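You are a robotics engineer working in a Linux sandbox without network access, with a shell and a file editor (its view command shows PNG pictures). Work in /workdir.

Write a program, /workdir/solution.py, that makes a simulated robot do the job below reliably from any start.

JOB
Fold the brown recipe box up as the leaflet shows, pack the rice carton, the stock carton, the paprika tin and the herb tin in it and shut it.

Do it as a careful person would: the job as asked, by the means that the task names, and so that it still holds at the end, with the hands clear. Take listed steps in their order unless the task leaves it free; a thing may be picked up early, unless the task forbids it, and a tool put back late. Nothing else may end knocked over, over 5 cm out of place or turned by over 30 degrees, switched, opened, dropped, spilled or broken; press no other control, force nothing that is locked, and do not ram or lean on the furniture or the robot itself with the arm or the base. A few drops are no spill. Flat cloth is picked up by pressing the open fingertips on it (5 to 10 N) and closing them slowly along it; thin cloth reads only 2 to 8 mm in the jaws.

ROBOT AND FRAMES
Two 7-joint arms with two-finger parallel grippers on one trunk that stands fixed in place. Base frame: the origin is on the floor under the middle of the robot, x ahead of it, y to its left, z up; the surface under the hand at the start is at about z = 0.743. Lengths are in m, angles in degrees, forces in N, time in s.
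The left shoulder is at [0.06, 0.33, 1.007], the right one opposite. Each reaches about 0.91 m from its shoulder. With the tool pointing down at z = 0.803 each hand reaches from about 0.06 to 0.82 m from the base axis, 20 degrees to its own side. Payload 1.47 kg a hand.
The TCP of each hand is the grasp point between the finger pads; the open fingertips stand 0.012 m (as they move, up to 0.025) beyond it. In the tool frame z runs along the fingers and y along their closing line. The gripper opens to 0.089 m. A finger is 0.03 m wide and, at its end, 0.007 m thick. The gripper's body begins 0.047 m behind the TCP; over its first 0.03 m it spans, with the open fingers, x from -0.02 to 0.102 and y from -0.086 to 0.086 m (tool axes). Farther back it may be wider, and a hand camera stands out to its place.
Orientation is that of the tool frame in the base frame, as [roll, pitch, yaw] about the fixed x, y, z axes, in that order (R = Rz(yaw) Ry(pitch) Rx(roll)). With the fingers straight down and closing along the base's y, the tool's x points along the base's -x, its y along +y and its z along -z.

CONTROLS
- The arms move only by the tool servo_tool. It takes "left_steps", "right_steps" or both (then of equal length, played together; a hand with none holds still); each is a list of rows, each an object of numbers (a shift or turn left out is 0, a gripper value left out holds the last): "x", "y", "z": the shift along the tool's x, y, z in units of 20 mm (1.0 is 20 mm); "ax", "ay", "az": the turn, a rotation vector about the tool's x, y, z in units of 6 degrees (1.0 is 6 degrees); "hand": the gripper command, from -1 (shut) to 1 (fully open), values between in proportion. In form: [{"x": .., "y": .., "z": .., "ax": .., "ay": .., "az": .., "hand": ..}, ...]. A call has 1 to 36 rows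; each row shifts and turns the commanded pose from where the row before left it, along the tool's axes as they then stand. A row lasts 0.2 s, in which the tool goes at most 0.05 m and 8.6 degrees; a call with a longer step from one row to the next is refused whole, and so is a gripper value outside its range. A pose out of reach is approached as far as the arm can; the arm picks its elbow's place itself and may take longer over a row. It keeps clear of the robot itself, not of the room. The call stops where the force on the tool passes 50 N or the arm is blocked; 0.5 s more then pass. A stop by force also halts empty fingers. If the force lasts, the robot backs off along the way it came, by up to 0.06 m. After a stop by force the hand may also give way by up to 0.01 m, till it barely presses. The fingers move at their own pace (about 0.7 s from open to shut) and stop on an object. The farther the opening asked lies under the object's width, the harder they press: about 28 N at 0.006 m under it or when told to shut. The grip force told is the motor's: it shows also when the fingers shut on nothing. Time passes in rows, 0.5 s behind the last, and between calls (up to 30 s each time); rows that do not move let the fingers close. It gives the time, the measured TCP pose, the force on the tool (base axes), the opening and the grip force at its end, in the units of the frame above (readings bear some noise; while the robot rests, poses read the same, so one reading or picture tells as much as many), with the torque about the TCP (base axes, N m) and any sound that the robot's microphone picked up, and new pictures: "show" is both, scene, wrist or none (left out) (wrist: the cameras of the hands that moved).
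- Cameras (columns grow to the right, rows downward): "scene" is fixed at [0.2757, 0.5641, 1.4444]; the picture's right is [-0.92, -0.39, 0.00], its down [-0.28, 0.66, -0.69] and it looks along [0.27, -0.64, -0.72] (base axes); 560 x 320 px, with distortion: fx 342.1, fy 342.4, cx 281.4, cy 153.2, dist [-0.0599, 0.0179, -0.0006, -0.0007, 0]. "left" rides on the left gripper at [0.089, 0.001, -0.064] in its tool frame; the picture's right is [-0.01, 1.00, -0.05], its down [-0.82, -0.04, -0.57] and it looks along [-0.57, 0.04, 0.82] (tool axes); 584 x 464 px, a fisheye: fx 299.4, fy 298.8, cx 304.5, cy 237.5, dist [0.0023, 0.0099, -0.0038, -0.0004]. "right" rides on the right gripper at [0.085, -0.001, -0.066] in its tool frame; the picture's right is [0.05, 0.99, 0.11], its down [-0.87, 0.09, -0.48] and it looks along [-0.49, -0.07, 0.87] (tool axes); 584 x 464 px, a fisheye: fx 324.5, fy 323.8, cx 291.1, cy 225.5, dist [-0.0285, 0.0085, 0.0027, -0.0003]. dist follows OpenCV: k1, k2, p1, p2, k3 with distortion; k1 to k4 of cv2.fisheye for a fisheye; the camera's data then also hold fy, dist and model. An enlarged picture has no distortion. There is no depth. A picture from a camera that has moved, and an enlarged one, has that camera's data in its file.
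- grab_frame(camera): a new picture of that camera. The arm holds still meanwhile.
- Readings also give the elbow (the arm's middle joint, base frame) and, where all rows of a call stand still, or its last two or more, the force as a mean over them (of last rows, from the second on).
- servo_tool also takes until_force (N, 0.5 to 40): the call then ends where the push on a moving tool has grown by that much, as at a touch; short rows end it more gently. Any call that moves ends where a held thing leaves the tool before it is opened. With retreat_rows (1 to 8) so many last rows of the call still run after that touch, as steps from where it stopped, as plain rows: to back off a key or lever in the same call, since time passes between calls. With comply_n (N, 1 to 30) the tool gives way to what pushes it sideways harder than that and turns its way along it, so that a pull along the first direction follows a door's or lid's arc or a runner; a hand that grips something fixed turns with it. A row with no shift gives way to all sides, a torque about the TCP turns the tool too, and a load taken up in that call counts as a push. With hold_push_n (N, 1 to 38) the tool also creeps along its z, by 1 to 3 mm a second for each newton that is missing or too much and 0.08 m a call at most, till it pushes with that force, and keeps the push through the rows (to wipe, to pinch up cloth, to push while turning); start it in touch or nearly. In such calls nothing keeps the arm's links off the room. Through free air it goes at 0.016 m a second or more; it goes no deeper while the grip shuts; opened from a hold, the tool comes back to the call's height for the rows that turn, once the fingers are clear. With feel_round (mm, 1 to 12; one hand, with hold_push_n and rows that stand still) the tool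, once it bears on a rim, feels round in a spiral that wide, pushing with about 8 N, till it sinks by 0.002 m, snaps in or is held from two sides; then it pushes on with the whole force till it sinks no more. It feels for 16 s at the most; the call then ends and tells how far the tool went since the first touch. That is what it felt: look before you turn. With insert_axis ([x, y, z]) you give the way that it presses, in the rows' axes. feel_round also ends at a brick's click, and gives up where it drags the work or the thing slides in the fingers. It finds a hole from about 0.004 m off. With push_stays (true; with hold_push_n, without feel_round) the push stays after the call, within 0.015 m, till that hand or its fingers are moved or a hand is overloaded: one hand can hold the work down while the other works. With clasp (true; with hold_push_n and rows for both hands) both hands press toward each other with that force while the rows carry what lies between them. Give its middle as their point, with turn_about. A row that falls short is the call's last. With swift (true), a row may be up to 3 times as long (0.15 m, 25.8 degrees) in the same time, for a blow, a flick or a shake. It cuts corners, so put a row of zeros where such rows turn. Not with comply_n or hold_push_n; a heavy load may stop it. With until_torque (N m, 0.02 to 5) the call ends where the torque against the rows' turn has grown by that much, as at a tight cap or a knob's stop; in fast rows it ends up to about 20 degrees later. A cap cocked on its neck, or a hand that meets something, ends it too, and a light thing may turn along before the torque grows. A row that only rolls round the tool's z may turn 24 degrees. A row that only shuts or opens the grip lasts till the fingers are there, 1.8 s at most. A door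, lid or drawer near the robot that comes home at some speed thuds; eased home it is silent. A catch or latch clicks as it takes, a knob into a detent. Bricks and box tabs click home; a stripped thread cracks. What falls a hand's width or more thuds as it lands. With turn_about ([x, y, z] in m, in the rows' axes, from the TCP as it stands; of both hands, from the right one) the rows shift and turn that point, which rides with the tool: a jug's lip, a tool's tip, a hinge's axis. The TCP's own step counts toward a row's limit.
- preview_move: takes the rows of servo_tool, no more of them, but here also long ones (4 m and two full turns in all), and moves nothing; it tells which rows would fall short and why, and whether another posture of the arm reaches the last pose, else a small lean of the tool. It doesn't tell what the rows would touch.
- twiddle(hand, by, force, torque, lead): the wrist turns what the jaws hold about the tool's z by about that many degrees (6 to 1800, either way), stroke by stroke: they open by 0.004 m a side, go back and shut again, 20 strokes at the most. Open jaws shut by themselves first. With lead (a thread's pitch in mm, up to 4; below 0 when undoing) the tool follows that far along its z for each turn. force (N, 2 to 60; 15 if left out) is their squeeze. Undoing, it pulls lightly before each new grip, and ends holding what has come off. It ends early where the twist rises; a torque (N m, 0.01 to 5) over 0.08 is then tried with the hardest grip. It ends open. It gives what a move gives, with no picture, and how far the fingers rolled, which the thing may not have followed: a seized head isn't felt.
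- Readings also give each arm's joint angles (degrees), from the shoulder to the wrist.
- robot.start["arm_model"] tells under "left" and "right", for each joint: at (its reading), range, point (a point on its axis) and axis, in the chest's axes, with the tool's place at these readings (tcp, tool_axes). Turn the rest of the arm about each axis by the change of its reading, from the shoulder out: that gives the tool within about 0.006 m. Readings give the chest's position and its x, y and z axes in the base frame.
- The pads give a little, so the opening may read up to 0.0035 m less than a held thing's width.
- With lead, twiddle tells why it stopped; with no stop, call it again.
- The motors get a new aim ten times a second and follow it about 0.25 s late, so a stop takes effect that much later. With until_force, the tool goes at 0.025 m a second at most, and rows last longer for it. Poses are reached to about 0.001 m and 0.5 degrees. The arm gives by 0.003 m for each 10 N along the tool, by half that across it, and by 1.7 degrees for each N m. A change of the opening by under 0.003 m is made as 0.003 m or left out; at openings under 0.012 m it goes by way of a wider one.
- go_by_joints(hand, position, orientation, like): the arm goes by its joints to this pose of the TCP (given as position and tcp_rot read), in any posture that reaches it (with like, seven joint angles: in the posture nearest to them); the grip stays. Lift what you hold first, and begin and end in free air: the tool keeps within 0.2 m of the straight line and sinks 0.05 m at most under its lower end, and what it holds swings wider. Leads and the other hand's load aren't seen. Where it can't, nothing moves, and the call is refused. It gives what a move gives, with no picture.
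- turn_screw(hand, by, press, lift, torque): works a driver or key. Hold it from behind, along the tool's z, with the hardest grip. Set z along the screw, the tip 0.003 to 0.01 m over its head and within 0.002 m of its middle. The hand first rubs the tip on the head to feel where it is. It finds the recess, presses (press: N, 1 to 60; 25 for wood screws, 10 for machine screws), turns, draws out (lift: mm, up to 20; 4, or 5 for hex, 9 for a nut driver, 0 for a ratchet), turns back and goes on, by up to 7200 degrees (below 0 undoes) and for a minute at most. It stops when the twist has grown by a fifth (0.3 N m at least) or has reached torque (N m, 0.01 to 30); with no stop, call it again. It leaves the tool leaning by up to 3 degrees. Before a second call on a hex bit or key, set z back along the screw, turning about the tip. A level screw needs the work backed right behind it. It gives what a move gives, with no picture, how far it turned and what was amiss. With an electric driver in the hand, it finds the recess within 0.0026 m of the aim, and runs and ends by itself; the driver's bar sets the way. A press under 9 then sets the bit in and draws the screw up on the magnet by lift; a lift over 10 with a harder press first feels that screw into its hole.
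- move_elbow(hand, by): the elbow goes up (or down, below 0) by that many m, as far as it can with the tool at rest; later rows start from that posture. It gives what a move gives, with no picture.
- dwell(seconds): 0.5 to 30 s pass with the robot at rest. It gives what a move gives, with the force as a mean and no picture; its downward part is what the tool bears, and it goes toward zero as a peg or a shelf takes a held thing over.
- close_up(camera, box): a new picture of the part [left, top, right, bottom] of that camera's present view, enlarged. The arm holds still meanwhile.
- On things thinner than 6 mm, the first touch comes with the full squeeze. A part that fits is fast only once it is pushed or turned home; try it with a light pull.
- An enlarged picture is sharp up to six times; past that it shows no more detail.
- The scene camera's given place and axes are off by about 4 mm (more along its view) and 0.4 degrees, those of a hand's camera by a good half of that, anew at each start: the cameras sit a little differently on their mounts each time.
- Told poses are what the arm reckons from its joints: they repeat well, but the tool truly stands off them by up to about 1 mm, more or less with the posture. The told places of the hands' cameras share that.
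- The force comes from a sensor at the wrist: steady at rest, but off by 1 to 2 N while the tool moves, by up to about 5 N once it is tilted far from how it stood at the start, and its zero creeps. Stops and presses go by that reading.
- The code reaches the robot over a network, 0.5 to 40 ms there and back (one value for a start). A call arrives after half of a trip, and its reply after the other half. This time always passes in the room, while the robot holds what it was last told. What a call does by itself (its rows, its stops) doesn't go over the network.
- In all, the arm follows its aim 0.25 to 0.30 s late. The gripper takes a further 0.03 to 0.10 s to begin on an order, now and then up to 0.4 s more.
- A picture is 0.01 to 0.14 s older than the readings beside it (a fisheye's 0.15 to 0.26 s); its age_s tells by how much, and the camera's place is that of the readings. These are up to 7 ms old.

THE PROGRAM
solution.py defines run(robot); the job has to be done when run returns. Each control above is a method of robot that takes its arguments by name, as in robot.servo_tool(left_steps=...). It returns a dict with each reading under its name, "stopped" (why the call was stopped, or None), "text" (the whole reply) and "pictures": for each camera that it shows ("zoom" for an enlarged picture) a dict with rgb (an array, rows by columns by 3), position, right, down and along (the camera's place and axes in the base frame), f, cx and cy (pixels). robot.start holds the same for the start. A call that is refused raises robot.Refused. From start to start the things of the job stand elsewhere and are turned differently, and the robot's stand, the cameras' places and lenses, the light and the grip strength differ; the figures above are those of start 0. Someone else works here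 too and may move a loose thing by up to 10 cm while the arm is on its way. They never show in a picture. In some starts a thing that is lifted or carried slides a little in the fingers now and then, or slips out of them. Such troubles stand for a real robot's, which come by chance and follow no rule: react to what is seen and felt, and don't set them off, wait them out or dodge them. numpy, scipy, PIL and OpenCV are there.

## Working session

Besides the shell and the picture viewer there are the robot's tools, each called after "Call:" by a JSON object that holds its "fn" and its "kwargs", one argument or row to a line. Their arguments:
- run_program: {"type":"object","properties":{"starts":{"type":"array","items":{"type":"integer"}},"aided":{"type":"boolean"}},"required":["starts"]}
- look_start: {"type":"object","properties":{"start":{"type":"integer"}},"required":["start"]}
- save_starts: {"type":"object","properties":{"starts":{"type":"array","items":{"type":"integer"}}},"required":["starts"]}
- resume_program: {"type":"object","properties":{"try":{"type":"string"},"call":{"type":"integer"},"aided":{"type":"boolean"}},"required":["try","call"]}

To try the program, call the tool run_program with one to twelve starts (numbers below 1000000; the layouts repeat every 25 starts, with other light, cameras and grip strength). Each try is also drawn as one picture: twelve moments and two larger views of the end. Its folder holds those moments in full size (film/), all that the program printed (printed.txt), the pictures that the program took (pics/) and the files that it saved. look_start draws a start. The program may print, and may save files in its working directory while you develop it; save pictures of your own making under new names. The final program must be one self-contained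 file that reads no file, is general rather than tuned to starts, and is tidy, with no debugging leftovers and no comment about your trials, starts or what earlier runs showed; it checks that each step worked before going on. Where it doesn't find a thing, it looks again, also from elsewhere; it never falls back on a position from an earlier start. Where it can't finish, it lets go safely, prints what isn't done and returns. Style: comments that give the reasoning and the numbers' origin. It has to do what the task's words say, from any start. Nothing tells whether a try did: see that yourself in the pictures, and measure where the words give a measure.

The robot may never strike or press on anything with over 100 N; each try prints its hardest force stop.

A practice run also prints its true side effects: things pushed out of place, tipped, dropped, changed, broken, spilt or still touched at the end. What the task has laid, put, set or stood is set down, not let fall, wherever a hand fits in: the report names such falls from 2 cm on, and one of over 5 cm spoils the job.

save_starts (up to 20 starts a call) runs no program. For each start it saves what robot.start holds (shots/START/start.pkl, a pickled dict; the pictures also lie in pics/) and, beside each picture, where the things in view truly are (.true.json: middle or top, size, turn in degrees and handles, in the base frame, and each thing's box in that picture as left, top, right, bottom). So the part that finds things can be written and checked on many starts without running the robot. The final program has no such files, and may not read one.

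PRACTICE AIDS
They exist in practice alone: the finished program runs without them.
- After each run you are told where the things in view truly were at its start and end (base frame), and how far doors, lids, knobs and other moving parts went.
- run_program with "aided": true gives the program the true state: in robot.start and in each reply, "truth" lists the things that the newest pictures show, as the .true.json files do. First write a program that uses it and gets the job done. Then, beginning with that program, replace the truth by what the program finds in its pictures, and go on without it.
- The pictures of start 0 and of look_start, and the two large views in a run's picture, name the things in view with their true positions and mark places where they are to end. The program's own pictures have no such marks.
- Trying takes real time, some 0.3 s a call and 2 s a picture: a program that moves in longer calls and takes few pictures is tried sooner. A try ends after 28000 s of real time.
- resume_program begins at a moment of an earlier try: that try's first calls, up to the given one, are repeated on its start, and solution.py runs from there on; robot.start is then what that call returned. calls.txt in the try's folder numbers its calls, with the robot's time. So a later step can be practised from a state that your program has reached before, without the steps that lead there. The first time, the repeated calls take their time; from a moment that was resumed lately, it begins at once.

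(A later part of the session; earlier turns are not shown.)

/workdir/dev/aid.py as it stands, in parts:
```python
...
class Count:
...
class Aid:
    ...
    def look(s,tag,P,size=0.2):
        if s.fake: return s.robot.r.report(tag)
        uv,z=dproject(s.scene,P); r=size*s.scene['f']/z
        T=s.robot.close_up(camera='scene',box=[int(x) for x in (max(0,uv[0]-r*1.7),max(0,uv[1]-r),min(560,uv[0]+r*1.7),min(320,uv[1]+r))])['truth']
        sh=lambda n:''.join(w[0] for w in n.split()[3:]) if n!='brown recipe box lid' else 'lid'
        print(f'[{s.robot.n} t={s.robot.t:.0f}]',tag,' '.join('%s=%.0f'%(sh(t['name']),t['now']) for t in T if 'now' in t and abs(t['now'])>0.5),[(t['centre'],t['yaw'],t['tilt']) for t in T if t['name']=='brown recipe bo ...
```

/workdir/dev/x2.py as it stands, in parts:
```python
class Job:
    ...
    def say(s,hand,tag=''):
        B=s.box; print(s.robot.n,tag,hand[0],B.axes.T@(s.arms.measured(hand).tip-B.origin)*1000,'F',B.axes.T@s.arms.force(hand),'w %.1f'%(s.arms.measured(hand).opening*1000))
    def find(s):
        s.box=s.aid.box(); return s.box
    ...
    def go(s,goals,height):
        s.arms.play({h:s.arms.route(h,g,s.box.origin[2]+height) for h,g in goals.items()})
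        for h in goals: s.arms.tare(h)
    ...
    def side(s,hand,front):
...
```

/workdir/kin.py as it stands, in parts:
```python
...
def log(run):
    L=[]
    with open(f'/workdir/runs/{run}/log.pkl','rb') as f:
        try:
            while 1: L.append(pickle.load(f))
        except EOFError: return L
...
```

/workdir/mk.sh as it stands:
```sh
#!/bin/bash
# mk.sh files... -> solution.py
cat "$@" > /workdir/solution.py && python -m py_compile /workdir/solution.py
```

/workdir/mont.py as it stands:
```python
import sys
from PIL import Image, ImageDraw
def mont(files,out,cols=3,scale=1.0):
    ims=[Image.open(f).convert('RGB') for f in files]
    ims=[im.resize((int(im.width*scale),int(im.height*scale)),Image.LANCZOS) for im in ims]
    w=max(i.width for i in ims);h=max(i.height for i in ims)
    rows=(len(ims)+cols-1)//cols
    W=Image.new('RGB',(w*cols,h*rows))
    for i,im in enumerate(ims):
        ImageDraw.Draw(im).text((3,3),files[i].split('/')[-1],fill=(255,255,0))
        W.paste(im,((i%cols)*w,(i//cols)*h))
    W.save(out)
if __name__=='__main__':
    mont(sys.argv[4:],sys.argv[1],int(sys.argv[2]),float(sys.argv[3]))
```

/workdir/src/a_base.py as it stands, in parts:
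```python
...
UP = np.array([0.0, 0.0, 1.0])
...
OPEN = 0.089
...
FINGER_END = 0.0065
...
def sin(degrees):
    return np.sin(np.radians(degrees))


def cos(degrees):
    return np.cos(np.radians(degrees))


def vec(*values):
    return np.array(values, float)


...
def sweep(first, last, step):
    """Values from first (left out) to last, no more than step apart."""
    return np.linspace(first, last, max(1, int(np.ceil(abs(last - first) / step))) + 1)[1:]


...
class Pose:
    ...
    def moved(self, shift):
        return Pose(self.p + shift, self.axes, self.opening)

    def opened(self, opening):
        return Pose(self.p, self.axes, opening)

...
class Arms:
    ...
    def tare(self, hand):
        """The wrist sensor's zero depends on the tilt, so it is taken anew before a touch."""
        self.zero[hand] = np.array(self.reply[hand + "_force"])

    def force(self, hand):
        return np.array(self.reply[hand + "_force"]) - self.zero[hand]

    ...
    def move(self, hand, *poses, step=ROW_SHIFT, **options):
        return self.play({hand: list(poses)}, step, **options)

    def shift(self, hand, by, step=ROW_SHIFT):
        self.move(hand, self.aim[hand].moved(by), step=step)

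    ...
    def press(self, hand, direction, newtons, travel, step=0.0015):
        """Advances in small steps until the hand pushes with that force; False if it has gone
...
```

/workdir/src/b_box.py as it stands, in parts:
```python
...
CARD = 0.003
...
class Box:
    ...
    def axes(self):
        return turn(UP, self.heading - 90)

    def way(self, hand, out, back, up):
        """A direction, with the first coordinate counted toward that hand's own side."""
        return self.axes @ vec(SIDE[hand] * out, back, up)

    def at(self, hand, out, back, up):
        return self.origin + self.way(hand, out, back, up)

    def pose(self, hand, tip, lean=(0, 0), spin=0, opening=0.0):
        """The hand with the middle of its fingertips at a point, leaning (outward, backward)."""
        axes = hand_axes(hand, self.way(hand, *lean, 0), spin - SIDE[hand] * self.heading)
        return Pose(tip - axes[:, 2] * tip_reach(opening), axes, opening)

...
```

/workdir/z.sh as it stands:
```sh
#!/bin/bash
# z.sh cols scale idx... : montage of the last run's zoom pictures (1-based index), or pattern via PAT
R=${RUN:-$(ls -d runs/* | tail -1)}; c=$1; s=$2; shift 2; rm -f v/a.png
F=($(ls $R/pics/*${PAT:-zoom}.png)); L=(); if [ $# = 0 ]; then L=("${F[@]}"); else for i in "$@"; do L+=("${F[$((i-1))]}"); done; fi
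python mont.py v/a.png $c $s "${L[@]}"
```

```bash
cd /workdir && head -n 82 runs/023_start24/printed.txt | cut -c1-170; ls runs/023_start24/pics | grep -c zoom
```

```text
[17.9, -14.4, -8.5, 131.3, -2.4, 63.1, -79.2] [0.4501, 0.2702, 0.9703]
[18.7, -14.7, -9.2, 131.6, -2.5, 62.9, -79.1] [0.4496, -0.2701, 0.9704]
slid [495.   -1.  738.5] 0.0 target [485.5   0.  738.5]
13 seesaw r [  29.1 -137.4  -10.4] F [ 0.8 -0.   4.1] w 0.0
[14 t=20] seesaw fw=-5 [([0.484, -0.002, 0.783], -90.0, 24)]
21 hold r [ 29.8 -31.   13. ] F [10.2 -7.3 32.9] w 0.0
[22 t=30] hold llw=15 fw=1 rfe=1 row=1 lid=9 bw=21 [([0.493, -0.003, 0.74], -91.0, 0)]
23 138 l [-106.1  -29.4  111.7] F [0.6 4.6 2.1] w 0.0
[24 t=34] 138 llw=12 fw=1 lid=4 bw=134 rfe=1 [([0.494, -0.003, 0.74], -92.0, 0)]
26 held l [-106.6  -29.9  111.5] F [-0.4  3.5  2.3] w 0.0
28 held l [-107.   -30.3  111.5] F [-1.1  2.8  2.6] w 0.0
30 held l [-107.2  -30.4  111.4] F [-1.6  2.5  2.9] w 0.0
32 held l [-107.7  -30.2  111.5] F [-1.8  2.3  3. ] w 0.0
34 held l [-107.8  -30.2  111.5] F [-2.   2.4  3. ] w 0.0
36 held l [-107.9  -30.2  111.5] F [-2.1  2.3  3.1] w 0.0
[38 t=128] back fw=1 llw=4 rfe=1 bw=76 lbe=-1 rbe=-1 [([0.495, -0.001, 0.74], -91.0, 0)]
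55 edge r [  57.7 -126.9  -33.1] F [ 0.6 -1.5  0. ] w 0.0
off [ 4.7 -0.1  0. ]
56 20 r [  58.2 -127.1   -9. ] F [ 1.  -2.7 -2.6] w 0.0
[57 t=149] 20 fw=12 lbe=-1 rfe=1 bw=75 llw=3 lid=1 [([0.499, -0.005, 0.74], -89.0, 0)]
58 60 r [  57.7 -104.5   33. ] F [ 1.5 -3.6 -2. ] w 0.0
[59 t=151] 60 fw=49 lbe=-1 bw=75 rfe=1 llw=3 lid=1 [([0.504, -0.006, 0.74], -87.0, 0)]
60 110 r [ 54.4 -62.2  44.5] F [ 0.4 -3.8  2.8] w 0.0
[61 t=153] 110 fw=93 lbe=-1 rfe=1 bw=74 llw=3 [([0.506, -0.006, 0.74], -86.0, 0)]
62 134 r [ 53.8 -44.1  34.8] F [-0.9 -3.1  2.7] w 0.0
[63 t=154] 134 fw=118 rfe=1 lbe=-1 bw=74 llw=3 [([0.506, -0.006, 0.74], -86.0, 0)]
67 held r [ 54.  -43.8  34.7] F [-0.8 -2.4  2.6] w 0.0
[69 t=186] rest fw=69 lbe=-1 bw=74 rfe=1 llw=3 lid=1 [([0.506, -0.006, 0.74], -86.0, 0)]
74 held r [ 55.1 -44.2  33.2] F [-0.3 -1.8  2.9] w 0.0
[76 t=221] rest fw=70 lbe=-1 bw=74 rfe=1 llw=3 lid=1 [([0.506, -0.006, 0.74], -86.0, 0)]
81 held r [ 55.8 -43.   32.8] F [-0.8 -2.1  2.9] w 0.0
[83 t=256] rest fw=70 lbe=-1 bw=74 rfe=1 llw=3 lid=1 [([0.507, -0.006, 0.74], -86.0, 0)]
[87 t=265] front rfe=1 llw=3 lbe=-1 [([0.504, -0.004, 0.74], -86.0, 0)]
91 pinch l [-44.4 -68.4  33.4] F [-0.1 -0.1  1. ] w 2.7
92 down l [-44.1 -68.   33.4] F [-2.3 -2.2  8.7] w 2.7
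95 top r [ 60.4 -41.8  34. ] F [1.8 1.5 0.6] w 0.0
[96 t=278] ear rfe=164 fw=90 rbe=-1 bw=71 [([0.506, -0.003, 0.74], -86.0, 0)]
98 top r [68.9 44.  42.9] F [ 0.4 -0.3  0.5] w 0.0
[99 t=284] ear rbe=139 fw=90 rfe=83 bw=73 [([0.506, -0.003, 0.74], -86.0, 0)]
[101 t=286] ears fw=90 rbe=70 rfe=83 [([0.506, -0.003, 0.74], -86.0, 0)]
115 pinch r [ 44.1 -68.5  33.3] F [-0.1 -0.5  0.5] w 2.7
116 down r [ 43.2 -67.6  33. ] F [ 1.5 -2.5  8.4] w 2.7
119 top l [-60.4 -41.9  34.8] F [-0.3  0.1 -0.6] w 0.0
[120 t=317] ear lfe=162 fw=90 rfe=83 lbe=-1 rbe=70 bw=69 [([0.51, -0.003, 0.74], -86.0, 0)]
122 top l [-69.1  43.7  44.6] F [-1.  -0.7  0.2] w 0.0
[123 t=323] ear lbe=138 fw=90 rfe=83 lfe=83 llw=3 bw=72 [([0.509, -0.003, 0.74], -86.0, 0)]
[125 t=325] ears fw=90 rfe=83 lbe=70 llw=3 rbe=70 lfe=83 [([0.509, -0.003, 0.74], -86.0, 0)]
[134 t=333] tipped fw=76 rfe=83 rbe=70 lfe=83 bw=66 [([0.519, -0.003, 0.777], -86.0, 32)]
135 under l [-214.6  -25.2   13.7] F [-2.8  1.  -0.1] w 0.0
136 set l [-213.   -25.2   13.9] F [-0.8  0.2  0.2] w 0.0
136 set r [ 43.6 -69.6  32.9] F [ 1.2 -2.8  8.1] w 3.2
[137 t=336] set liw=6 fw=90 lwt=7 rfe=83 low=14 lfe=83 rbe=70 lbe=70 [([0.508, -0.004, 0.74], -86.0, 0)]
138 up43 l [-194.7  -26.2   64. ] F [-0.9 -0.1 -0.7] w 0.0
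[139 t=338] up liw=7 fw=90 lwt=8 rfe=83 low=37 lfe=86 lbe=70 rbe=70 [([0.509, -0.003, 0.74], -86.0, 0)]
140 up90 l [-137.1   -0.5  110.3] F [-0.9  0.1  0.3] w 49.6
[141 t=342] up liw=6 fw=90 lwt=6 rfe=83 low=88 lbe=89 lfe=90 llw=3 rbe=70 [([0.509, -0.003, 0.74], -86.0, 0)]
142 45 l [-104.7   -0.1   99.6] F [-2.4  0.8  0.8] w 49.6
[143 t=344] 45 liw=14 fw=90 lwt=27 rfe=83 low=90 lbe=95 lfe=90 llw=3 rbe=70 [([0.509, -0.004, 0.74], -86.0, 0)]
144 90 l [-82.3  -0.2  73.8] F [ 1.2 -0.7  5.4] w 52.4
[145 t=346] 90 liw=62 lwt=13 fw=90 low=89 rfe=83 lfe=90 lbe=89 llw=3 bw=66 [([0.509, -0.004, 0.74], -86.0, 0)]
146 120 l [-87.4   2.7  52.8] F [-6.2  0.9  8.7] w 46.0
[147 t=348] 120 liw=62 lwt=12 low=90 fw=90 lfe=90 lbe=92 rfe=83 bw=67 llw=3 [([0.509, -0.004, 0.74], -86.0, 0)]
148 150 l [-91.3   3.8  44.8] F [-5.4 -1.1 17. ] w 38.4
[149 t=349] 150 lwt=8 liw=75 low=90 fw=90 lfe=90 lbe=91 rfe=83 bw=67 llw=3 [([0.509, -0.004, 0.74], -86.0, 0)]
150 170 l [-92.3   3.9  40.9] F [ 0.8 -0.8 17.6] w 39.2
[151 t=350] 170 lwt=7 liw=81 low=89 fw=90 lfe=90 lbe=89 rfe=83 bw=67 llw=3 [([0.509, -0.004, 0.74], -86.0, 0)]
152 180 l [-92.5   3.9  40.3] F [ 5.   1.6 15.3] w 38.4
[153 t=351] 180 lwt=7 liw=82 low=89 fw=90 lfe=90 lbe=89 rfe=83 bw=67 llw=3 [([0.509, -0.004, 0.74], -86.0, 0)]
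154 shut l [-94.3   3.7  38.6] F [ 3.3  1.9 13.3] w 38.4
[155 t=357] shut lwt=10 liw=83 low=88 fw=90 lfe=90 lbe=89 rfe=83 bw=68 llw=3 [([0.509, -0.004, 0.74], -86.0, 0)]
   # 157 ['stopped in row 2 (left hand): the held thing left the tool; the commanded pose is now the measured one'] [] [30.8, 12.1, -3.3, 118.6, 1.1, 49.2, -148.8] [61.7,
Traceback (most recent call last):
  File "solution.py", line 470, in run
    J.grip('right'); J.ears('left'); J.side('left',76)
                                     ~~~~~~^^^^^^^^^^^
  File "solution.py", line 462, in side
    A.move(hand,A.aim[hand].opened(0.03)); A.shift(hand,UP*0.08); s.look('free',hinge+UP*0.04,0.1)
                                           ~~~~~~~^^^^^^^^^^^^^^
58
```

```bash
cd /workdir && ls runs/023_start24/pics/*zoom.png | wc -l; ./z.sh 2 0.8 22 23 24 26; python -c "
import cv2; print(cv2.imread('/workdir/v/a.png').shape)"
```

```text
29
(508, 896, 3)
```

View /workdir/v/a.png

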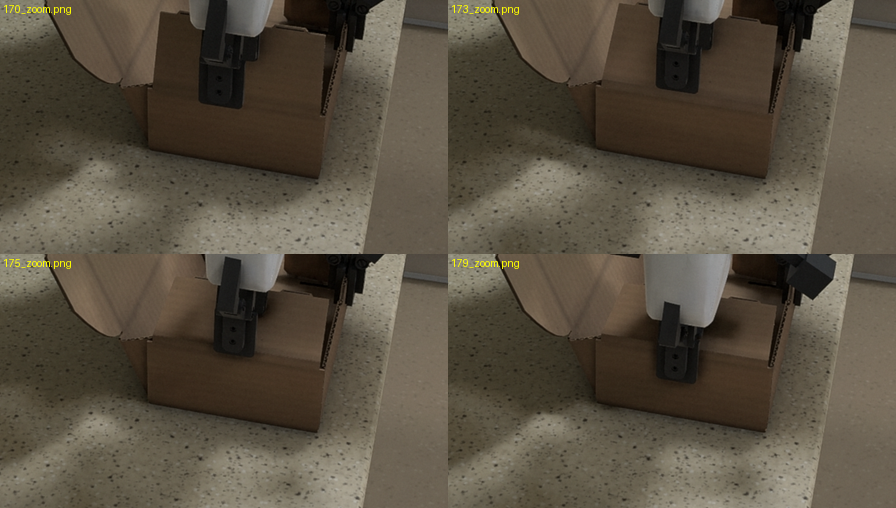

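```bash
cd /workdir && ls runs/023_start24/film | tail -5; python - <<'E'
import pickle,glob,kin
L=kin.log('runs/023_start24') if True else None
for n,k,kw,r in L:
    if k=='close_up' and n in(143,145,147,149,153):
        print(n,[(t['name'][17:],t['centre'],t.get('now'),t.get('size')) for t in r['truth'] if 'left' in t['name'] and ('inner' in t['name'] or 'top' in t['name'] or 'back ear' in t['name'])])
E
cat kin.py | tail -12
```

```text
07_189s.png
08_231s.png
09_272s.png
10_301s.png
11_361s.png
    with open(f'/workdir/runs/{run}/log.pkl','rb') as f:
        try:
            while 1: L.append(pickle.load(f))
        except EOFError: return L
if __name__=='__main__':
    np.set_printoptions(precision=0,suppress=True,linewidth=200)
    L=log('021_start24')
    for (n0,_,_,r0),(n,k,kw,r) in list(zip(L,L[1:]))[1:13]:
        a=Arm('left',r0['left_joint angles']); p,R,_,_=a.fk(a.q)
        for w in kw['left_steps']:
            p=p+R@[w['x'],w['y'],w['z']]*.02; R=R@Rot.from_rotvec(np.radians([w['ax'],w['ay'],w['az']])*6).as_matrix(); a.go(p,R)
        print(n,np.array(r['left_joint angles']),np.degrees(a.q)-r['left_joint angles'])Traceback (most recent call last):
  File "<stdin>", line 2, in <module>
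  File "/workdir/kin.py", line 24, in log
    with open(f'/workdir/runs/{run}/log.pkl','rb') as f:
         ~~~~^^^^^^^^^^^^^^^^^^^^^^^^^^^^^^^^^^^^^
FileNotFoundError: [Errno 2] No such file or directory: '/workdir/runs/runs/023_start24/log.pkl'
```

```bash
cd /workdir && python - <<'E'
import pickle,glob,kin
L=kin.log('023_start24')
for n,k,kw,r in L:
    if 'truth' in r and n in(143,145,147,149,153):
        print(n,[(t['name'][17:],t['centre'],t.get('now'),t.get('size')) for t in r['truth'] if 'left' in t['name'] and ('inner' in t['name'] or 'top' in t['name'] or 'back ear' in t['name'])])
E
./z.sh 2 1.0 25 29
```

```text
(no output)
```

View /workdir/v/a.png

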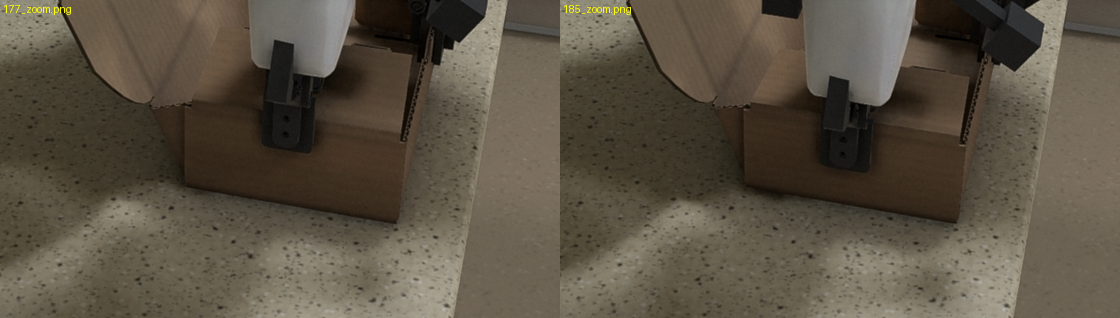

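```bash
cd /workdir && cat > dev/r4.py <<'E'
def run(robot):
    robot=Count(robot); J=Job(robot); A=J.arms; B=J.box; L,W,H=B.size; hand='left'
    A.aim['right']=A.aim['right'].opened(0.0).moved(-UP*0.003)
    hinge=B.at(hand,L/2,0,CARD/2); d=0.038; gap=0.05; o=B.way(hand,1,0,0)
    def over(a):
        b=min(90,a*0.8)
        q=hinge+UP*H+0.007*B.way(hand,-sin(b),0,cos(b))+d*B.way(hand,-sin(a),0,cos(a))+CARD/2*B.way(hand,cos(a),0,sin(a))
        q=q+o*FINGER_END*np.clip((90-a)/60,0,1.3)
        g=gap if a<90 else min(gap,(hinge-q)@o+CARD/2+np.interp(a,(90,120),(0.004,0.0)))
        return B.pose(hand,q+o*g/2,(0,0),0,g)
    A.tare(hand)
    for a in (25,50,60,70,80,90,105):
        A.move(hand,over(a),step=0.003); J.say(hand,str(a)); print('   aim',B.axes.T@(A.aim[hand].tip-B.origin)*1000)
        r=robot.grab_frame(camera='right')
        print('   ',[(t['name'][17:],(B.axes.T@(t['centre']-B.origin)*1000).round().tolist(),t.get('now')) for t in r['truth'] if 'left' in t['name'] and ('inner' in t['name'] or 'top' in t['name'] or 'back ear' in t['name'])])
E
./mk.sh src/a_base.py src/b_box.py dev/aid.py dev/x2.py dev/r4.py
```

```text
(no output)
```

Call:
{"fn": "resume_program", "kwargs": {
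  "try": "023_start24",
  "call": 140,
  "aided": true
}}

```text
start 24: the program ran to its end; ended at 352 s after 15 calls; force stops 0; side effects: gift box front is still touched; gift box left side is still touched; gift box left inner is still touched; picture: runs/024_start24/film.png
truly, at the start (base frame, m): brown recipe box middle [0.54, -0.01, 0.74], turned -92.0 degrees; rice carton middle [0.478, 0.331, 0.754], turned -102.0 degrees; brown recipe box inside top [0.544, -0.01, 0.742], turned -92.0 degrees; stock carton middle [0.523, -0.268, 0.751], turned -84.0 degrees; paprika tin middle [0.677, 0.293, 0.753], turned -62.0 degrees; herb tin middle [0.773, -0.233, 0.753], turned -84.0 degrees; brown recipe box right front ear middle [0.437, -0.138, 0.74], turned to -0.0 degrees (shut 90.0, open 0.0); brown recipe box right outer wall middle [0.536, -0.146, 0.74], turned to 0.0 degrees (shut 90.0, open 0.0); brown recipe box right wall top middle [0.534, -0.181, 0.74], turned to 0.0 degrees (shut 90.0, open 0.0); brown recipe box front wall middle [0.44, -0.006, 0.74], turned to 0.0 degrees (shut 90.0, open 0.0); brown recipe box right inner wall middle [0.533, -0.215, 0.74], turned to 0.0 degrees (shut 90.0, open 0.0); brown recipe box right back ear middle [0.634, -0.144, 0.74], turned to 0.0 degrees (shut 90.0, open 0.0); brown recipe box left front ear middle [0.445, 0.125, 0.74], turned to -0.0 degrees (shut 90.0, open 0.0); brown recipe box back wall middle [0.64, -0.013, 0.74], turned to -0.0 degrees (shut 90.0, open 0.0); brown recipe box left inner wall middle [0.546, 0.196, 0.74], turned to 0.0 degrees (shut 90.0, open 0.0); brown recipe box left wall top middle [0.545, 0.161, 0.74], turned to 0.0 degrees (shut 90.0, open 0.0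)
truly, at the end (base frame, m): brown recipe box middle [0.509, -0.004, 0.74], turned -86.0 degrees; rice carton middle [0.478, 0.331, 0.754], turned -102.0 degrees; brown recipe box inside top [0.513, -0.004, 0.742], turned -86.0 degrees; stock carton middle [0.521, -0.269, 0.751], turned -83.0 degrees; paprika tin middle [0.677, 0.293, 0.753], turned -62.0 degrees; herb tin middle [0.773, -0.233, 0.753], turned -84.0 degrees; brown recipe box left inner wall middle [0.505, 0.067, 0.815], turned to 71.7 degrees (shut 90.0, open 0.0); brown recipe box left wall top middle [0.503, 0.099, 0.807], turned to 9.8 degrees (shut 90.0, open 0.0); brown recipe box front wall middle [0.441, -0.008, 0.772], turned to 89.8 degrees (shut 90.0, open 0.0); brown recipe box left outer wall middle [0.503, 0.1, 0.772], turned to 90.4 degrees (shut 90.0, open 0.0); brown recipe box left front ear middle [0.465, 0.094, 0.771], turned to 90.0 degrees (shut 90.0, open 0.0); brown recipe box left back ear middle [0.555, 0.099, 0.78], turned to 92.0 degrees (shut 90.0, open 0.0); brown recipe box right front ear middle [0.478, -0.111, 0.771], turned to 83.0 degrees (shut 90.0, open 0.0); brown recipe box left lid wing middle [0.62, 0.12, 0.862], turned to 3.3 degrees (shut 90.0, open 0.0); brown recipe box right outer wall middle [0.518, -0.14, 0.74], turned to 0.4 degrees (shut 90.0, open 0.0); brown recipe box back wall middle [0.59, 0.001, 0.769], turned to 66.9 degrees (shut 90.0, open 0.0)
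truly, parts that move: brown recipe box right front ear turns from 90 (shut) to 0 (open) degrees: -0 at the start, -0 to 163.9 on the way, 83 at the end; brown recipe box right outer wall turns from 90 (shut) to 0 (open) degrees: 0 at the start, 0 to 1.2 on the way, 0.4 at the end; brown recipe box right wall top turns from 90 (shut) to 0 (open) degrees: 0 at the start, 0 to 0.1 on the way, 0.1 at the end; brown recipe box front wall turns from 90 (shut) to 0 (open) degrees: 0 at the start, -4.7 to 119.3 on the way, 89.8 at the end; brown recipe box right inner wall turns from 90 (shut) to 0 (open) degrees: 0 at the start, 0 to 0 on the way, 0 at the end; brown recipe box right back ear turns from 90 (shut) to 0 (open) degrees: 0 at the start, -0.6 to 139 on the way, 69.5 at the end; brown recipe box left front ear turns from 90 (shut) to 0 (open) degrees: -0 at the start, -0 to 162.5 on the way, 90 at the end; brown recipe box back wall turns from 90 (shut) to 0 (open) degrees: -0 at the start, -0.9 to 134.5 on the way, 66.9 at the end
2 25 l [-120.     0.5  106.3] F [-1.3  0.6  0.2] w 49.6
   aim [-118.9    0.   106.2]
    [('left inner wall', [-87.0, 1.0, 99.0], 11.9), ('left wall top', [-102.0, 1.0, 68.0], 13.5), ('left back ear', [-98.0, 54.0, 42.0], 92.3)]
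4 50 l [-101.7    0.4   97.1] F [-1.3  1.   1.3] w 50.0
   aim [-100.7    0.    95.4]
    [('left inner wall', [-77.0, 0.0, 93.0], 17.6), ('left wall top', [-101.0, 1.0, 68.0], 26.8), ('left back ear', [-96.0, 54.0, 41.0], 94.8)]
6 60 l [-95.    0.4  91.1] F [-1.2 -0.5  2.6] w 50.4
   aim [-94.9  -0.   89.5]
    [('left inner wall', [-74.0, 0.0, 89.0], 29.7), ('left wall top', [-101.0, 1.0, 68.0], 24.6), ('left back ear', [-96.0, 54.0, 41.0], 94.7)]
8 70 l [-89.6   0.5  85.5] F [-0.6 -0.6  3. ] w 50.8
   aim [-90.2   0.   82.8]
    [('left inner wall', [-72.0, 1.0, 86.0], 39.5), ('left wall top', [-101.0, 1.0, 68.0], 22.1), ('left back ear', [-96.0, 54.0, 41.0], 94.5)]
10 80 l [-85.2   0.6  79.5] F [ 0.6 -0.3  4.3] w 51.6
   aim [-86.6  -0.   75.6]
    [('left inner wall', [-72.0, 1.0, 83.0], 51.4), ('left wall top', [-102.0, 1.0, 68.0], 16.7), ('left back ear', [-98.0, 53.0, 41.0], 93.6)]
12 90 l [-82.4   0.5  71.6] F [ 0.9 -1.2  4.2] w 52.0
   aim [-84.3   0.   68.2]
    [('left inner wall', [-73.0, 1.0, 79.0], 64.1), ('left wall top', [-104.0, 1.0, 68.0], 14.3), ('left back ear', [-101.0, 53.0, 41.0], 88.7)]
14 105 l [-82.6   1.9  63.9] F [-1.8 -1.2 10.7] w 50.0
   aim [-83.7   0.   56.8]
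    [('left inner wall', [-70.0, 1.0, 76.0], 71.7), ('left wall top', [-102.0, 1.0, 68.0], 9.8), ('left back ear', [-99.0, 53.0, 41.0], 92.0)]
```

```bash
cd /workdir && PAT=right ./z.sh 2 1.0 5 7
```

```text
(no output)
```

View /workdir/v/a.png

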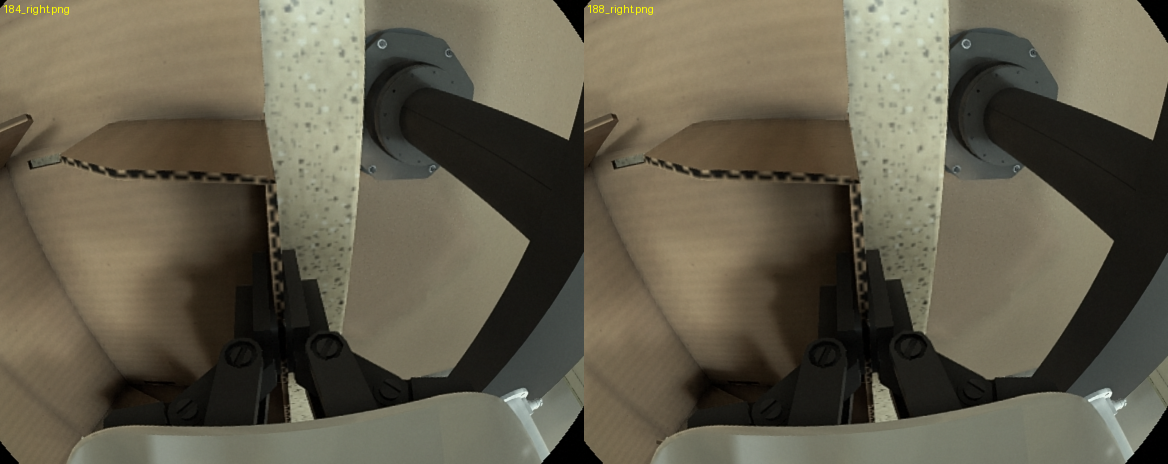

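```bash
cd /workdir && sed -i "s/camera='right'/camera='left'/" dev/r4.py && sed -i "/print('   ',\[/d; s/; print('   aim'.*//" dev/r4.py && ./mk.sh src/a_base.py src/b_box.py dev/aid.py dev/x2.py dev/r4.py
```

```text
(no output)
```

Call:
{"fn": "resume_program", "kwargs": {
  "try": "023_start24",
  "call": 140,
  "aided": true
}}

```text
start 24: the program ran to its end; ended at 353 s after 15 calls; force stops 0; side effects: gift box front is still touched; gift box left side is still touched; gift box left inner is still touched; picture: runs/025_start24/film.png
truly, at the start (base frame, m): brown recipe box middle [0.54, -0.01, 0.74], turned -92.0 degrees; rice carton middle [0.478, 0.331, 0.754], turned -102.0 degrees; brown recipe box inside top [0.544, -0.01, 0.742], turned -92.0 degrees; stock carton middle [0.523, -0.268, 0.751], turned -84.0 degrees; paprika tin middle [0.677, 0.293, 0.753], turned -62.0 degrees; herb tin middle [0.773, -0.233, 0.753], turned -84.0 degrees; brown recipe box right front ear middle [0.437, -0.138, 0.74], turned to -0.0 degrees (shut 90.0, open 0.0); brown recipe box right outer wall middle [0.536, -0.146, 0.74], turned to 0.0 degrees (shut 90.0, open 0.0); brown recipe box right wall top middle [0.534, -0.181, 0.74], turned to 0.0 degrees (shut 90.0, open 0.0); brown recipe box front wall middle [0.44, -0.006, 0.74], turned to 0.0 degrees (shut 90.0, open 0.0); brown recipe box right inner wall middle [0.533, -0.215, 0.74], turned to 0.0 degrees (shut 90.0, open 0.0); brown recipe box right back ear middle [0.634, -0.144, 0.74], turned to 0.0 degrees (shut 90.0, open 0.0); brown recipe box left front ear middle [0.445, 0.125, 0.74], turned to -0.0 degrees (shut 90.0, open 0.0); brown recipe box back wall middle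 [0.64, -0.013, 0.74], turned to -0.0 degrees (shut 90.0, open 0.0); brown recipe box left inner wall middle [0.546, 0.196, 0.74], turned to 0.0 degrees (shut 90.0, open 0.0); brown recipe box left wall top middle [0.545, 0.161, 0.74], turned to 0.0 degrees (shut 90.0, open 0.0)
truly, at the end (base frame, m): brown recipe box middle [0.509, -0.004, 0.74], turned -86.0 degrees; rice carton middle [0.478, 0.331, 0.754], turned -102.0 degrees; brown recipe box inside top [0.513, -0.004, 0.742], turned -86.0 degrees; paprika tin middle [0.677, 0.293, 0.753], turned -62.0 degrees; herb tin middle [0.773, -0.233, 0.753], turned -84.0 degrees; brown recipe box left inner wall middle [0.505, 0.068, 0.814], turned to 72.5 degrees (shut 90.0, open 0.0); brown recipe box left wall top middle [0.503, 0.099, 0.807], turned to 10.1 degrees (shut 90.0, open 0.0); brown recipe box front wall middle [0.441, -0.008, 0.772], turned to 89.8 degrees (shut 90.0, open 0.0); brown recipe box left outer wall middle [0.503, 0.1, 0.772], turned to 90.0 degrees (shut 90.0, open 0.0); brown recipe box left front ear middle [0.465, 0.094, 0.771], turned to 89.6 degrees (shut 90.0, open 0.0); brown recipe box left back ear middle [0.555, 0.099, 0.78], turned to 91.3 degrees (shut 90.0, open 0.0); brown recipe box right front ear middle [0.478, -0.111, 0.771], turned to 83.0 degrees (shut 90.0, open 0.0); brown recipe box left lid wing middle [0.62, 0.12, 0.862], turned to 3.3 degrees (shut 90.0, open 0.0); brown recipe box right outer wall middle [0.518, -0.14, 0.74], turned to 0.4 degrees (shut 90.0, open 0.0); brown recipe box back wall middle [0.59, 0.001, 0.77], turned to 67.1 degrees (shut 90.0, open 0.0); brown recipe box right back ear middle [0.57, -0.112, 0.779], turned to 69.5 degrees (shut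 90.0, open 0.0)
truly, parts that move: brown recipe box right front ear turns from 90 (shut) to 0 (open) degrees: -0 at the start, -0 to 83 on the way, 83 at the end; brown recipe box right outer wall turns from 90 (shut) to 0 (open) degrees: 0 at the start, 0 to 0.4 on the way, 0.4 at the end; brown recipe box right wall top turns from 90 (shut) to 0 (open) degrees: 0 at the start, 0 to 0.1 on the way, 0.1 at the end; brown recipe box front wall turns from 90 (shut) to 0 (open) degrees: 0 at the start, 0 to 89.9 on the way, 89.8 at the end; brown recipe box right inner wall turns from 90 (shut) to 0 (open) degrees: 0 at the start, 0 to 0 on the way, 0 at the end; brown recipe box right back ear turns from 90 (shut) to 0 (open) degrees: 0 at the start, 0 to 69.5 on the way, 69.5 at the end; brown recipe box left front ear turns from 90 (shut) to 0 (open) degrees: -0 at the start, -0 to 90.1 on the way, 89.6 at the end; brown recipe box back wall turns from 90 (shut) to 0 (open) degrees: -0 at the start, -0 to 67.1 on the way, 67.1 at the end
2 25 l [-120.1    0.1  106.3] F [-1.1  0.5  0. ] w 49.6
4 50 l [-101.3    0.3   96.9] F [-1.4 -0.3  1.7] w 50.0
6 60 l [-95.1   0.3  91.1] F [-0.9 -0.7  2.6] w 50.4
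8 70 l [-90.    0.4  85.1] F [-0.2 -1.   3.4] w 50.8
10 80 l [-85.1   0.4  79.5] F [ 0.6 -0.9  4.5] w 51.6
12 90 l [-82.9   0.6  71.6] F [ 1.3 -1.3  4.4] w 52.0
14 105 l [-83.7   1.9  62.7] F [-1.  -0.2  7.5] w 49.6
```

```bash
cd /workdir && PAT=left ./z.sh 2 0.9 2 4 5 7
```

```text
(no output)
```

View /workdir/v/a.png

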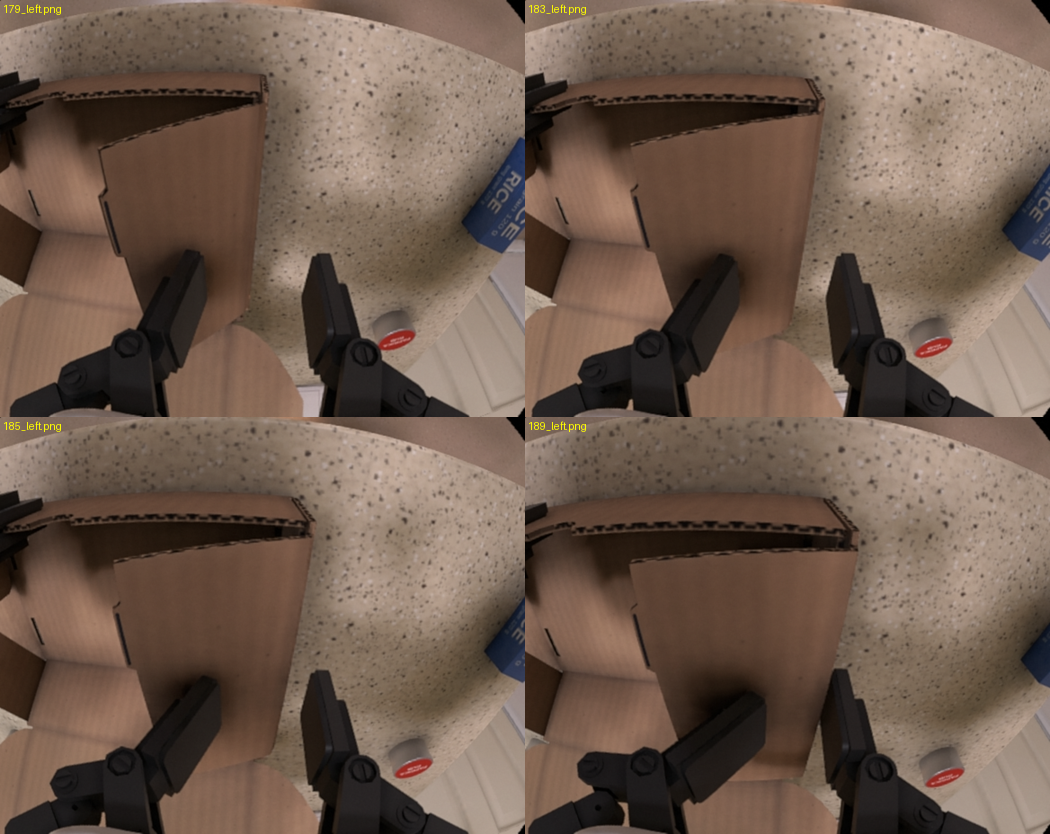

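```bash
cd /workdir
grep -h -E "(fw|front wall)[=: ]+1[3-9][0-9]" runs/*/printed.txt | cut -c1-200 | head -20; grep -l -E "(fw|front wall)[=: ]+1[3-9][0-9]" runs/*/printed.txt
```

```text
128 fw 130.5 F [-0.9 -3.3  1.7] Fn 3.61 91.3
150 fw 143.7 F [-2.8 -9.1 10.8] Fn 14.08 125.0
165 fw 151.2 F [ -3.5 -10.7  20.4] Fn 23.05 131.4
172 fw 160.0 F [-2.2 -7.2 14.7] Fn 16.28 138.6
140 fw 131.8 F [-1.7 -1.1  1.3] Fn 1.65 140.2
runs/014_start24/printed.txt
```

```bash
cd /workdir && cut -c1-220 runs/014_start24/printed.txt | head -50; ls runs/014_start24/pics | head -30
```

```text
4 hold right [46.9 28.1  3.5] F [-3.  -1.5 18.4]
100 fw 103.8 F [-0.6 -2.3 -0.1] Fn 2.17 56.5
100 fw 103.6 F [-1.3 -1.8  0.2] Fn 1.82 64.1
100 fw 103.6 F [-1.1 -1.7  0.1] Fn 1.67 71.7
100 fw 103.5 F [-1.  -1.5  0.3] Fn 1.52 79.3
100 fw 103.4 F [-1.  -1.5  0.4] Fn 1.54 86.9
55 fw 64.9 F [-1.3  0.4  0.7] Fn -0.65 88.7
128 fw 130.5 F [-0.9 -3.3  1.7] Fn 3.61 91.3
55 fw 68.3 F [-1.1  0.2  0.8] Fn -0.48 94.0
128 fw 129.4 F [-1.2 -4.2  0.5] Fn 3.58 96.6
128 fw 129.5 F [-1.9 -3.4  0.8] Fn 3.12 104.2
128 fw 129.5 F [-1.8 -3.1  0.8] Fn 2.88 111.8
128 fw 129.5 F [-1.7 -2.9  0.6] Fn 2.58 119.4
55 fw 76.3 F [-1.1  0.1  0.6] Fn -0.24 122.0
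150 fw 143.7 F [-2.8 -9.1 10.8] Fn 14.08 125.0
60 fw 79.6 F [-1.2  0.2  0.8] Fn -0.34 128.0
165 fw 151.2 F [ -3.5 -10.7  20.4] Fn 23.05 131.4
60 fw 83.7 F [-1.   0.2  0.7] Fn -0.29 134.9
172 fw 160.0 F [-2.2 -7.2 14.7] Fn 16.28 138.6
140 fw 131.8 F [-1.7 -1.1  1.3] Fn 1.65 140.2
110 fw 99.7 F [-1.3 -0.3  0.6] Fn 0.41 141.6
60 fw 87.8 F [-1.2  0.2  0.6] Fn -0.22 143.6
49  fw=88 lfe=-34 rfe=-34 [([0.514, 0.0, 0.74], -98.0, 0)]
078_zoom.json
078_zoom.png
079_scene.json
079_scene.png
087_zoom.json
087_zoom.png
090_zoom.json
090_zoom.png
093_zoom.json
093_zoom.png
096_zoom.json
096_zoom.png
099_zoom.json
099_zoom.png
101_zoom.json
101_zoom.png
103_zoom.json
103_zoom.png
106_zoom.json
106_zoom.png
108_zoom.json
108_zoom.png
111_zoom.json
111_zoom.png
114_zoom.json
114_zoom.png
117_zoom.json
117_zoom.png
119_zoom.json
119_zoom.png
```

```bash
cd /workdir && cat > dev/x3.py <<'E'

def roll(s,hand,stops=(45,80)):
    A,B=s.arms,s.box; L,W,H=B.size; hinge=B.at(hand,L/2,0,CARD/2); o=B.way(hand,1,0,0)
    def spot(a,d):
        b=a/2
        return hinge+UP*H+0.007*B.way(hand,-sin(b),0,cos(b))+d*B.way(hand,-sin(a),0,cos(a))+CARD/2*B.way(hand,cos(a),0,sin(a))
    def shut(a):
        return B.pose(hand,spot(a,0.05)+o*FINGER_END*np.interp(a,(20,45),(2,1)),(0,0),0,0.0)
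    def astride(a):
        q=spot(a,np.interp(a,(80,150),(0.0435,0.034)))+UP*FINGER_END*max(0,cos(a))
        g=(hinge-q)@o+CARD/2+np.interp(a,(90,120),(0.005,0.0))
        return B.pose(hand,q+o*g/2,(0,0),0,g)
    a0=0
    for a in stops:
        A.move(hand,*[shut(b) for b in sweep(a0,a,8)]); a0=a; s.say(hand,str(a)); s.look(str(a),hinge+UP*0.04,0.1)
    A.move(hand,astride(80),step=0.004); s.say(hand,'open')
    for a in (100,120,150,170,180):
        A.move(hand,*[astride(b) for b in sweep(a0,a,6)],show='wrist'); a0=a; s.say(hand,str(a)); s.look(str(a),hinge+UP*0.04,0.1)
        if np.linalg.norm(A.force(hand))>15: break
    else:
        A.move(hand,A.aim[hand].opened(0.0)); s.say(hand,'shut'); s.look('shut',hinge+UP*0.04,0.1)
    A.move(hand,A.aim[hand].opened(0.06)); A.shift(hand,UP*0.08); s.look('free',hinge+UP*0.04,0.1)
Job.roll=roll
E
cat > dev/r4.py <<'E'
def run(robot):
    robot=Count(robot); J=Job(robot); A=J.arms; B=J.box; L,W,H=B.size; hand='left'
    A.aim['right']=A.aim['right'].opened(0.0).moved(-UP*0.003)
    A.tare(hand); A.zero[hand]-=B.axes@vec(-1,0,0.3)
    A.move(hand,A.aim[hand].opened(0).moved(B.way(hand,-0.022,0,0)),step=0.003)
    J.roll(hand)
E
./mk.sh src/a_base.py src/b_box.py dev/aid.py dev/x2.py dev/x3.py dev/r4.py
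```

```text
(no output)
```

Call:
{"fn": "resume_program", "kwargs": {
  "try": "023_start24",
  "call": 140,
  "aided": true
}}

```text
start 24: the program ran to its end; ended at 357 s after 14 calls; force stops 0; side effects: gift box front is still touched; picture: runs/026_start24/film.png
truly, at the start (base frame, m): brown recipe box middle [0.54, -0.01, 0.74], turned -92.0 degrees; rice carton middle [0.478, 0.331, 0.754], turned -102.0 degrees; brown recipe box inside top [0.544, -0.01, 0.742], turned -92.0 degrees; stock carton middle [0.523, -0.268, 0.751], turned -84.0 degrees; paprika tin middle [0.677, 0.293, 0.753], turned -62.0 degrees; herb tin middle [0.773, -0.233, 0.753], turned -84.0 degrees; brown recipe box right front ear middle [0.437, -0.138, 0.74], turned to -0.0 degrees (shut 90.0, open 0.0); brown recipe box right outer wall middle [0.536, -0.146, 0.74], turned to 0.0 degrees (shut 90.0, open 0.0); brown recipe box right wall top middle [0.534, -0.181, 0.74], turned to 0.0 degrees (shut 90.0, open 0.0); brown recipe box front wall middle [0.44, -0.006, 0.74], turned to 0.0 degrees (shut 90.0, open 0.0); brown recipe box right inner wall middle [0.533, -0.215, 0.74], turned to 0.0 degrees (shut 90.0, open 0.0); brown recipe box right back ear middle [0.634, -0.144, 0.74], turned to 0.0 degrees (shut 90.0, open 0.0); brown recipe box left front ear middle [0.445, 0.125, 0.74], turned to -0.0 degrees (shut 90.0, open 0.0); brown recipe box back wall middle [0.64, -0.013, 0.74], turned to -0.0 degrees (shut 90.0, open 0.0); brown recipe box left inner wall middle [0.546, 0.196, 0.74], turned to 0.0 degrees (shut 90.0, open 0.0); brown recipe box left wall top middle [0.545, 0.161, 0.74], turned to 0.0 degrees (shut 90.0, open 0.0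)
truly, at the end (base frame, m): brown recipe box middle [0.509, -0.004, 0.74], turned -86.0 degrees; rice carton middle [0.478, 0.331, 0.754], turned -102.0 degrees; brown recipe box inside top [0.513, -0.004, 0.742], turned -86.0 degrees; paprika tin middle [0.677, 0.293, 0.753], turned -62.0 degrees; herb tin middle [0.773, -0.233, 0.753], turned -84.0 degrees; brown recipe box front wall middle [0.441, -0.009, 0.772], turned to 89.8 degrees (shut 90.0, open 0.0); brown recipe box right front ear middle [0.478, -0.111, 0.771], turned to 83.0 degrees (shut 90.0, open 0.0); brown recipe box left inner wall middle [0.5, 0.135, 0.825], turned to 45.5 degrees (shut 90.0, open 0.0); brown recipe box left wall top middle [0.5, 0.142, 0.792], turned to 10.0 degrees (shut 90.0, open 0.0); brown recipe box left lid wing middle [0.617, 0.12, 0.863], turned to 3.3 degrees (shut 90.0, open 0.0); brown recipe box right outer wall middle [0.518, -0.14, 0.74], turned to 0.4 degrees (shut 90.0, open 0.0); brown recipe box left back ear middle [0.555, 0.11, 0.779], turned to 70.7 degrees (shut 90.0, open 0.0); brown recipe box left front ear middle [0.465, 0.096, 0.771], turned to 87.1 degrees (shut 90.0, open 0.0); brown recipe box left outer wall middle [0.501, 0.12, 0.765], turned to 50.4 degrees (shut 90.0, open 0.0); brown recipe box right back ear middle [0.569, -0.112, 0.779], turned to 69.5 degrees (shut 90.0, open 0.0); brown recipe box lid middle [0.625, 0.003, 0.861], turned to 0.1 degrees (shut 90.0, open 0.0)
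truly, parts that move: brown recipe box right front ear turns from 90 (shut) to 0 (open) degrees: -0 at the start, -0 to 83 on the way, 83 at the end; brown recipe box right outer wall turns from 90 (shut) to 0 (open) degrees: 0 at the start, 0 to 0.4 on the way, 0.4 at the end; brown recipe box right wall top turns from 90 (shut) to 0 (open) degrees: 0 at the start, 0 to 0.1 on the way, 0.1 at the end; brown recipe box front wall turns from 90 (shut) to 0 (open) degrees: 0 at the start, 0 to 89.9 on the way, 89.8 at the end; brown recipe box right inner wall turns from 90 (shut) to 0 (open) degrees: 0 at the start, 0 to 0 on the way, 0 at the end; brown recipe box right back ear turns from 90 (shut) to 0 (open) degrees: 0 at the start, 0 to 69.5 on the way, 69.5 at the end; brown recipe box left front ear turns from 90 (shut) to 0 (open) degrees: -0 at the start, -0 to 99.2 on the way, 87.1 at the end; brown recipe box back wall turns from 90 (shut) to 0 (open) degrees: -0 at the start, -0 to 68.3 on the way, 68.3 at the end
3 45 l [-74.7   0.9 107.3] F [-2.7 -0.1  0.6] w 0.0
[4 t=346] 45 liw=14 fw=90 lwt=27 rfe=83 low=90 lbe=95 lfe=90 llw=3 rbe=70 [([0.509, -0.004, 0.74], -86.0, 0)]
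5 80 l [-59.3   1.1  83.3] F [-4.9 -1.1  6.1] w 0.0
[6 t=348] 80 liw=66 fw=90 lwt=10 rfe=83 low=90 lbe=92 lfe=90 bw=66 llw=3 [([0.51, -0.004, 0.74], -87.0, 0)]
7 open l [-82.2   0.4  81.9] F [-0.3 -1.1  3.4] w 54.0
8 100 l [-78.7   0.7  71.7] F [ 2.4 -1.5 10.2] w 51.6
[9 t=351] 100 liw=83 lwt=6 fw=90 low=89 rfe=83 lfe=90 lbe=89 llw=3 bw=67 rbe=70 [([0.509, -0.004, 0.74], -86.0, 0)]
10 120 l [-79.9   0.5  70.2] F [ -5.6 -12.9  34.1] w 44.8
[11 t=353] 120 liw=87 lwt=5 fw=90 low=91 rfe=83 lfe=99 lbe=91 llw=3 bw=68 rbe=70 [([0.51, -0.004, 0.74], -87.0, 0)]
[14 t=357] free fw=90 rfe=83 liw=46 lwt=10 llw=3 lbe=71 lfe=87 low=50 rbe=70 [([0.509, -0.004, 0.74], -86.0, 0)]
```

```bash
cd /workdir && cat >> dev/x3.py <<'E'

def brace(s,hand):
    A,B=s.arms,s.find(); L,W,H=B.size; e=W/2-0.0045
    def on(a):
        x=e*np.interp(a,(70,92),(0.70,0.84)); h=H-0.0045-0.52*(x-0.6*e)
        v=W/2-(x*sin(a)-h*cos(a))
        return B.pose(hand,B.at(hand,L/2+0.007,0.001,CARD/2+x*cos(a)+h*sin(a)),(0,0),270,2*(v-FINGER_END))
    s.go({hand:on(70).moved(UP*0.012)},0.1)
    for a in (70,78,85,92):
        A.move(hand,on(a),step=0.002,show='wrist'); s.say(hand,'brace%d'%a); s.look('brace',B.at(hand,L/2,0,0.04),0.12)
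    A.press(hand,-UP,12,0.008,0.003); s.say(hand,'pressed'); s.look('pressed',B.at(hand,L/2,0,0.04),0.12)
Job.brace=brace
E
cat > dev/r4.py <<'E'
def run(robot):
    robot=Count(robot); J=Job(robot); A=J.arms; B=J.box; L,W,H=B.size; hand='left'
    A.move('right',A.aim['right'].opened(0.045)); A.shift('right',UP*0.07)
    J.brace('right'); B=J.find(); hinge=B.at(hand,L/2,0,CARD/2)
    p=lambda u,z:B.pose(hand,hinge+B.way(hand,u,0,z),(0,0),0,0.0)
    J.go({hand:p(0.05,0.097)},0.13)
    A.move(hand,p(0.02,0.10),p(-0.03,0.103),step=0.005); J.say(hand,'up'); J.look('up',hinge+UP*0.04,0.1)
    J.roll(hand,(60,80),50)
E
sed -i 's/def roll(s,hand,stops=(45,80)):/def roll(s,hand,stops=(45,80),a0=0):/; /^    a0=0$/d' dev/x3.py
./mk.sh src/a_base.py src/b_box.py dev/aid.py dev/x2.py dev/x3.py dev/r4.py
```

```text
(no output)
```

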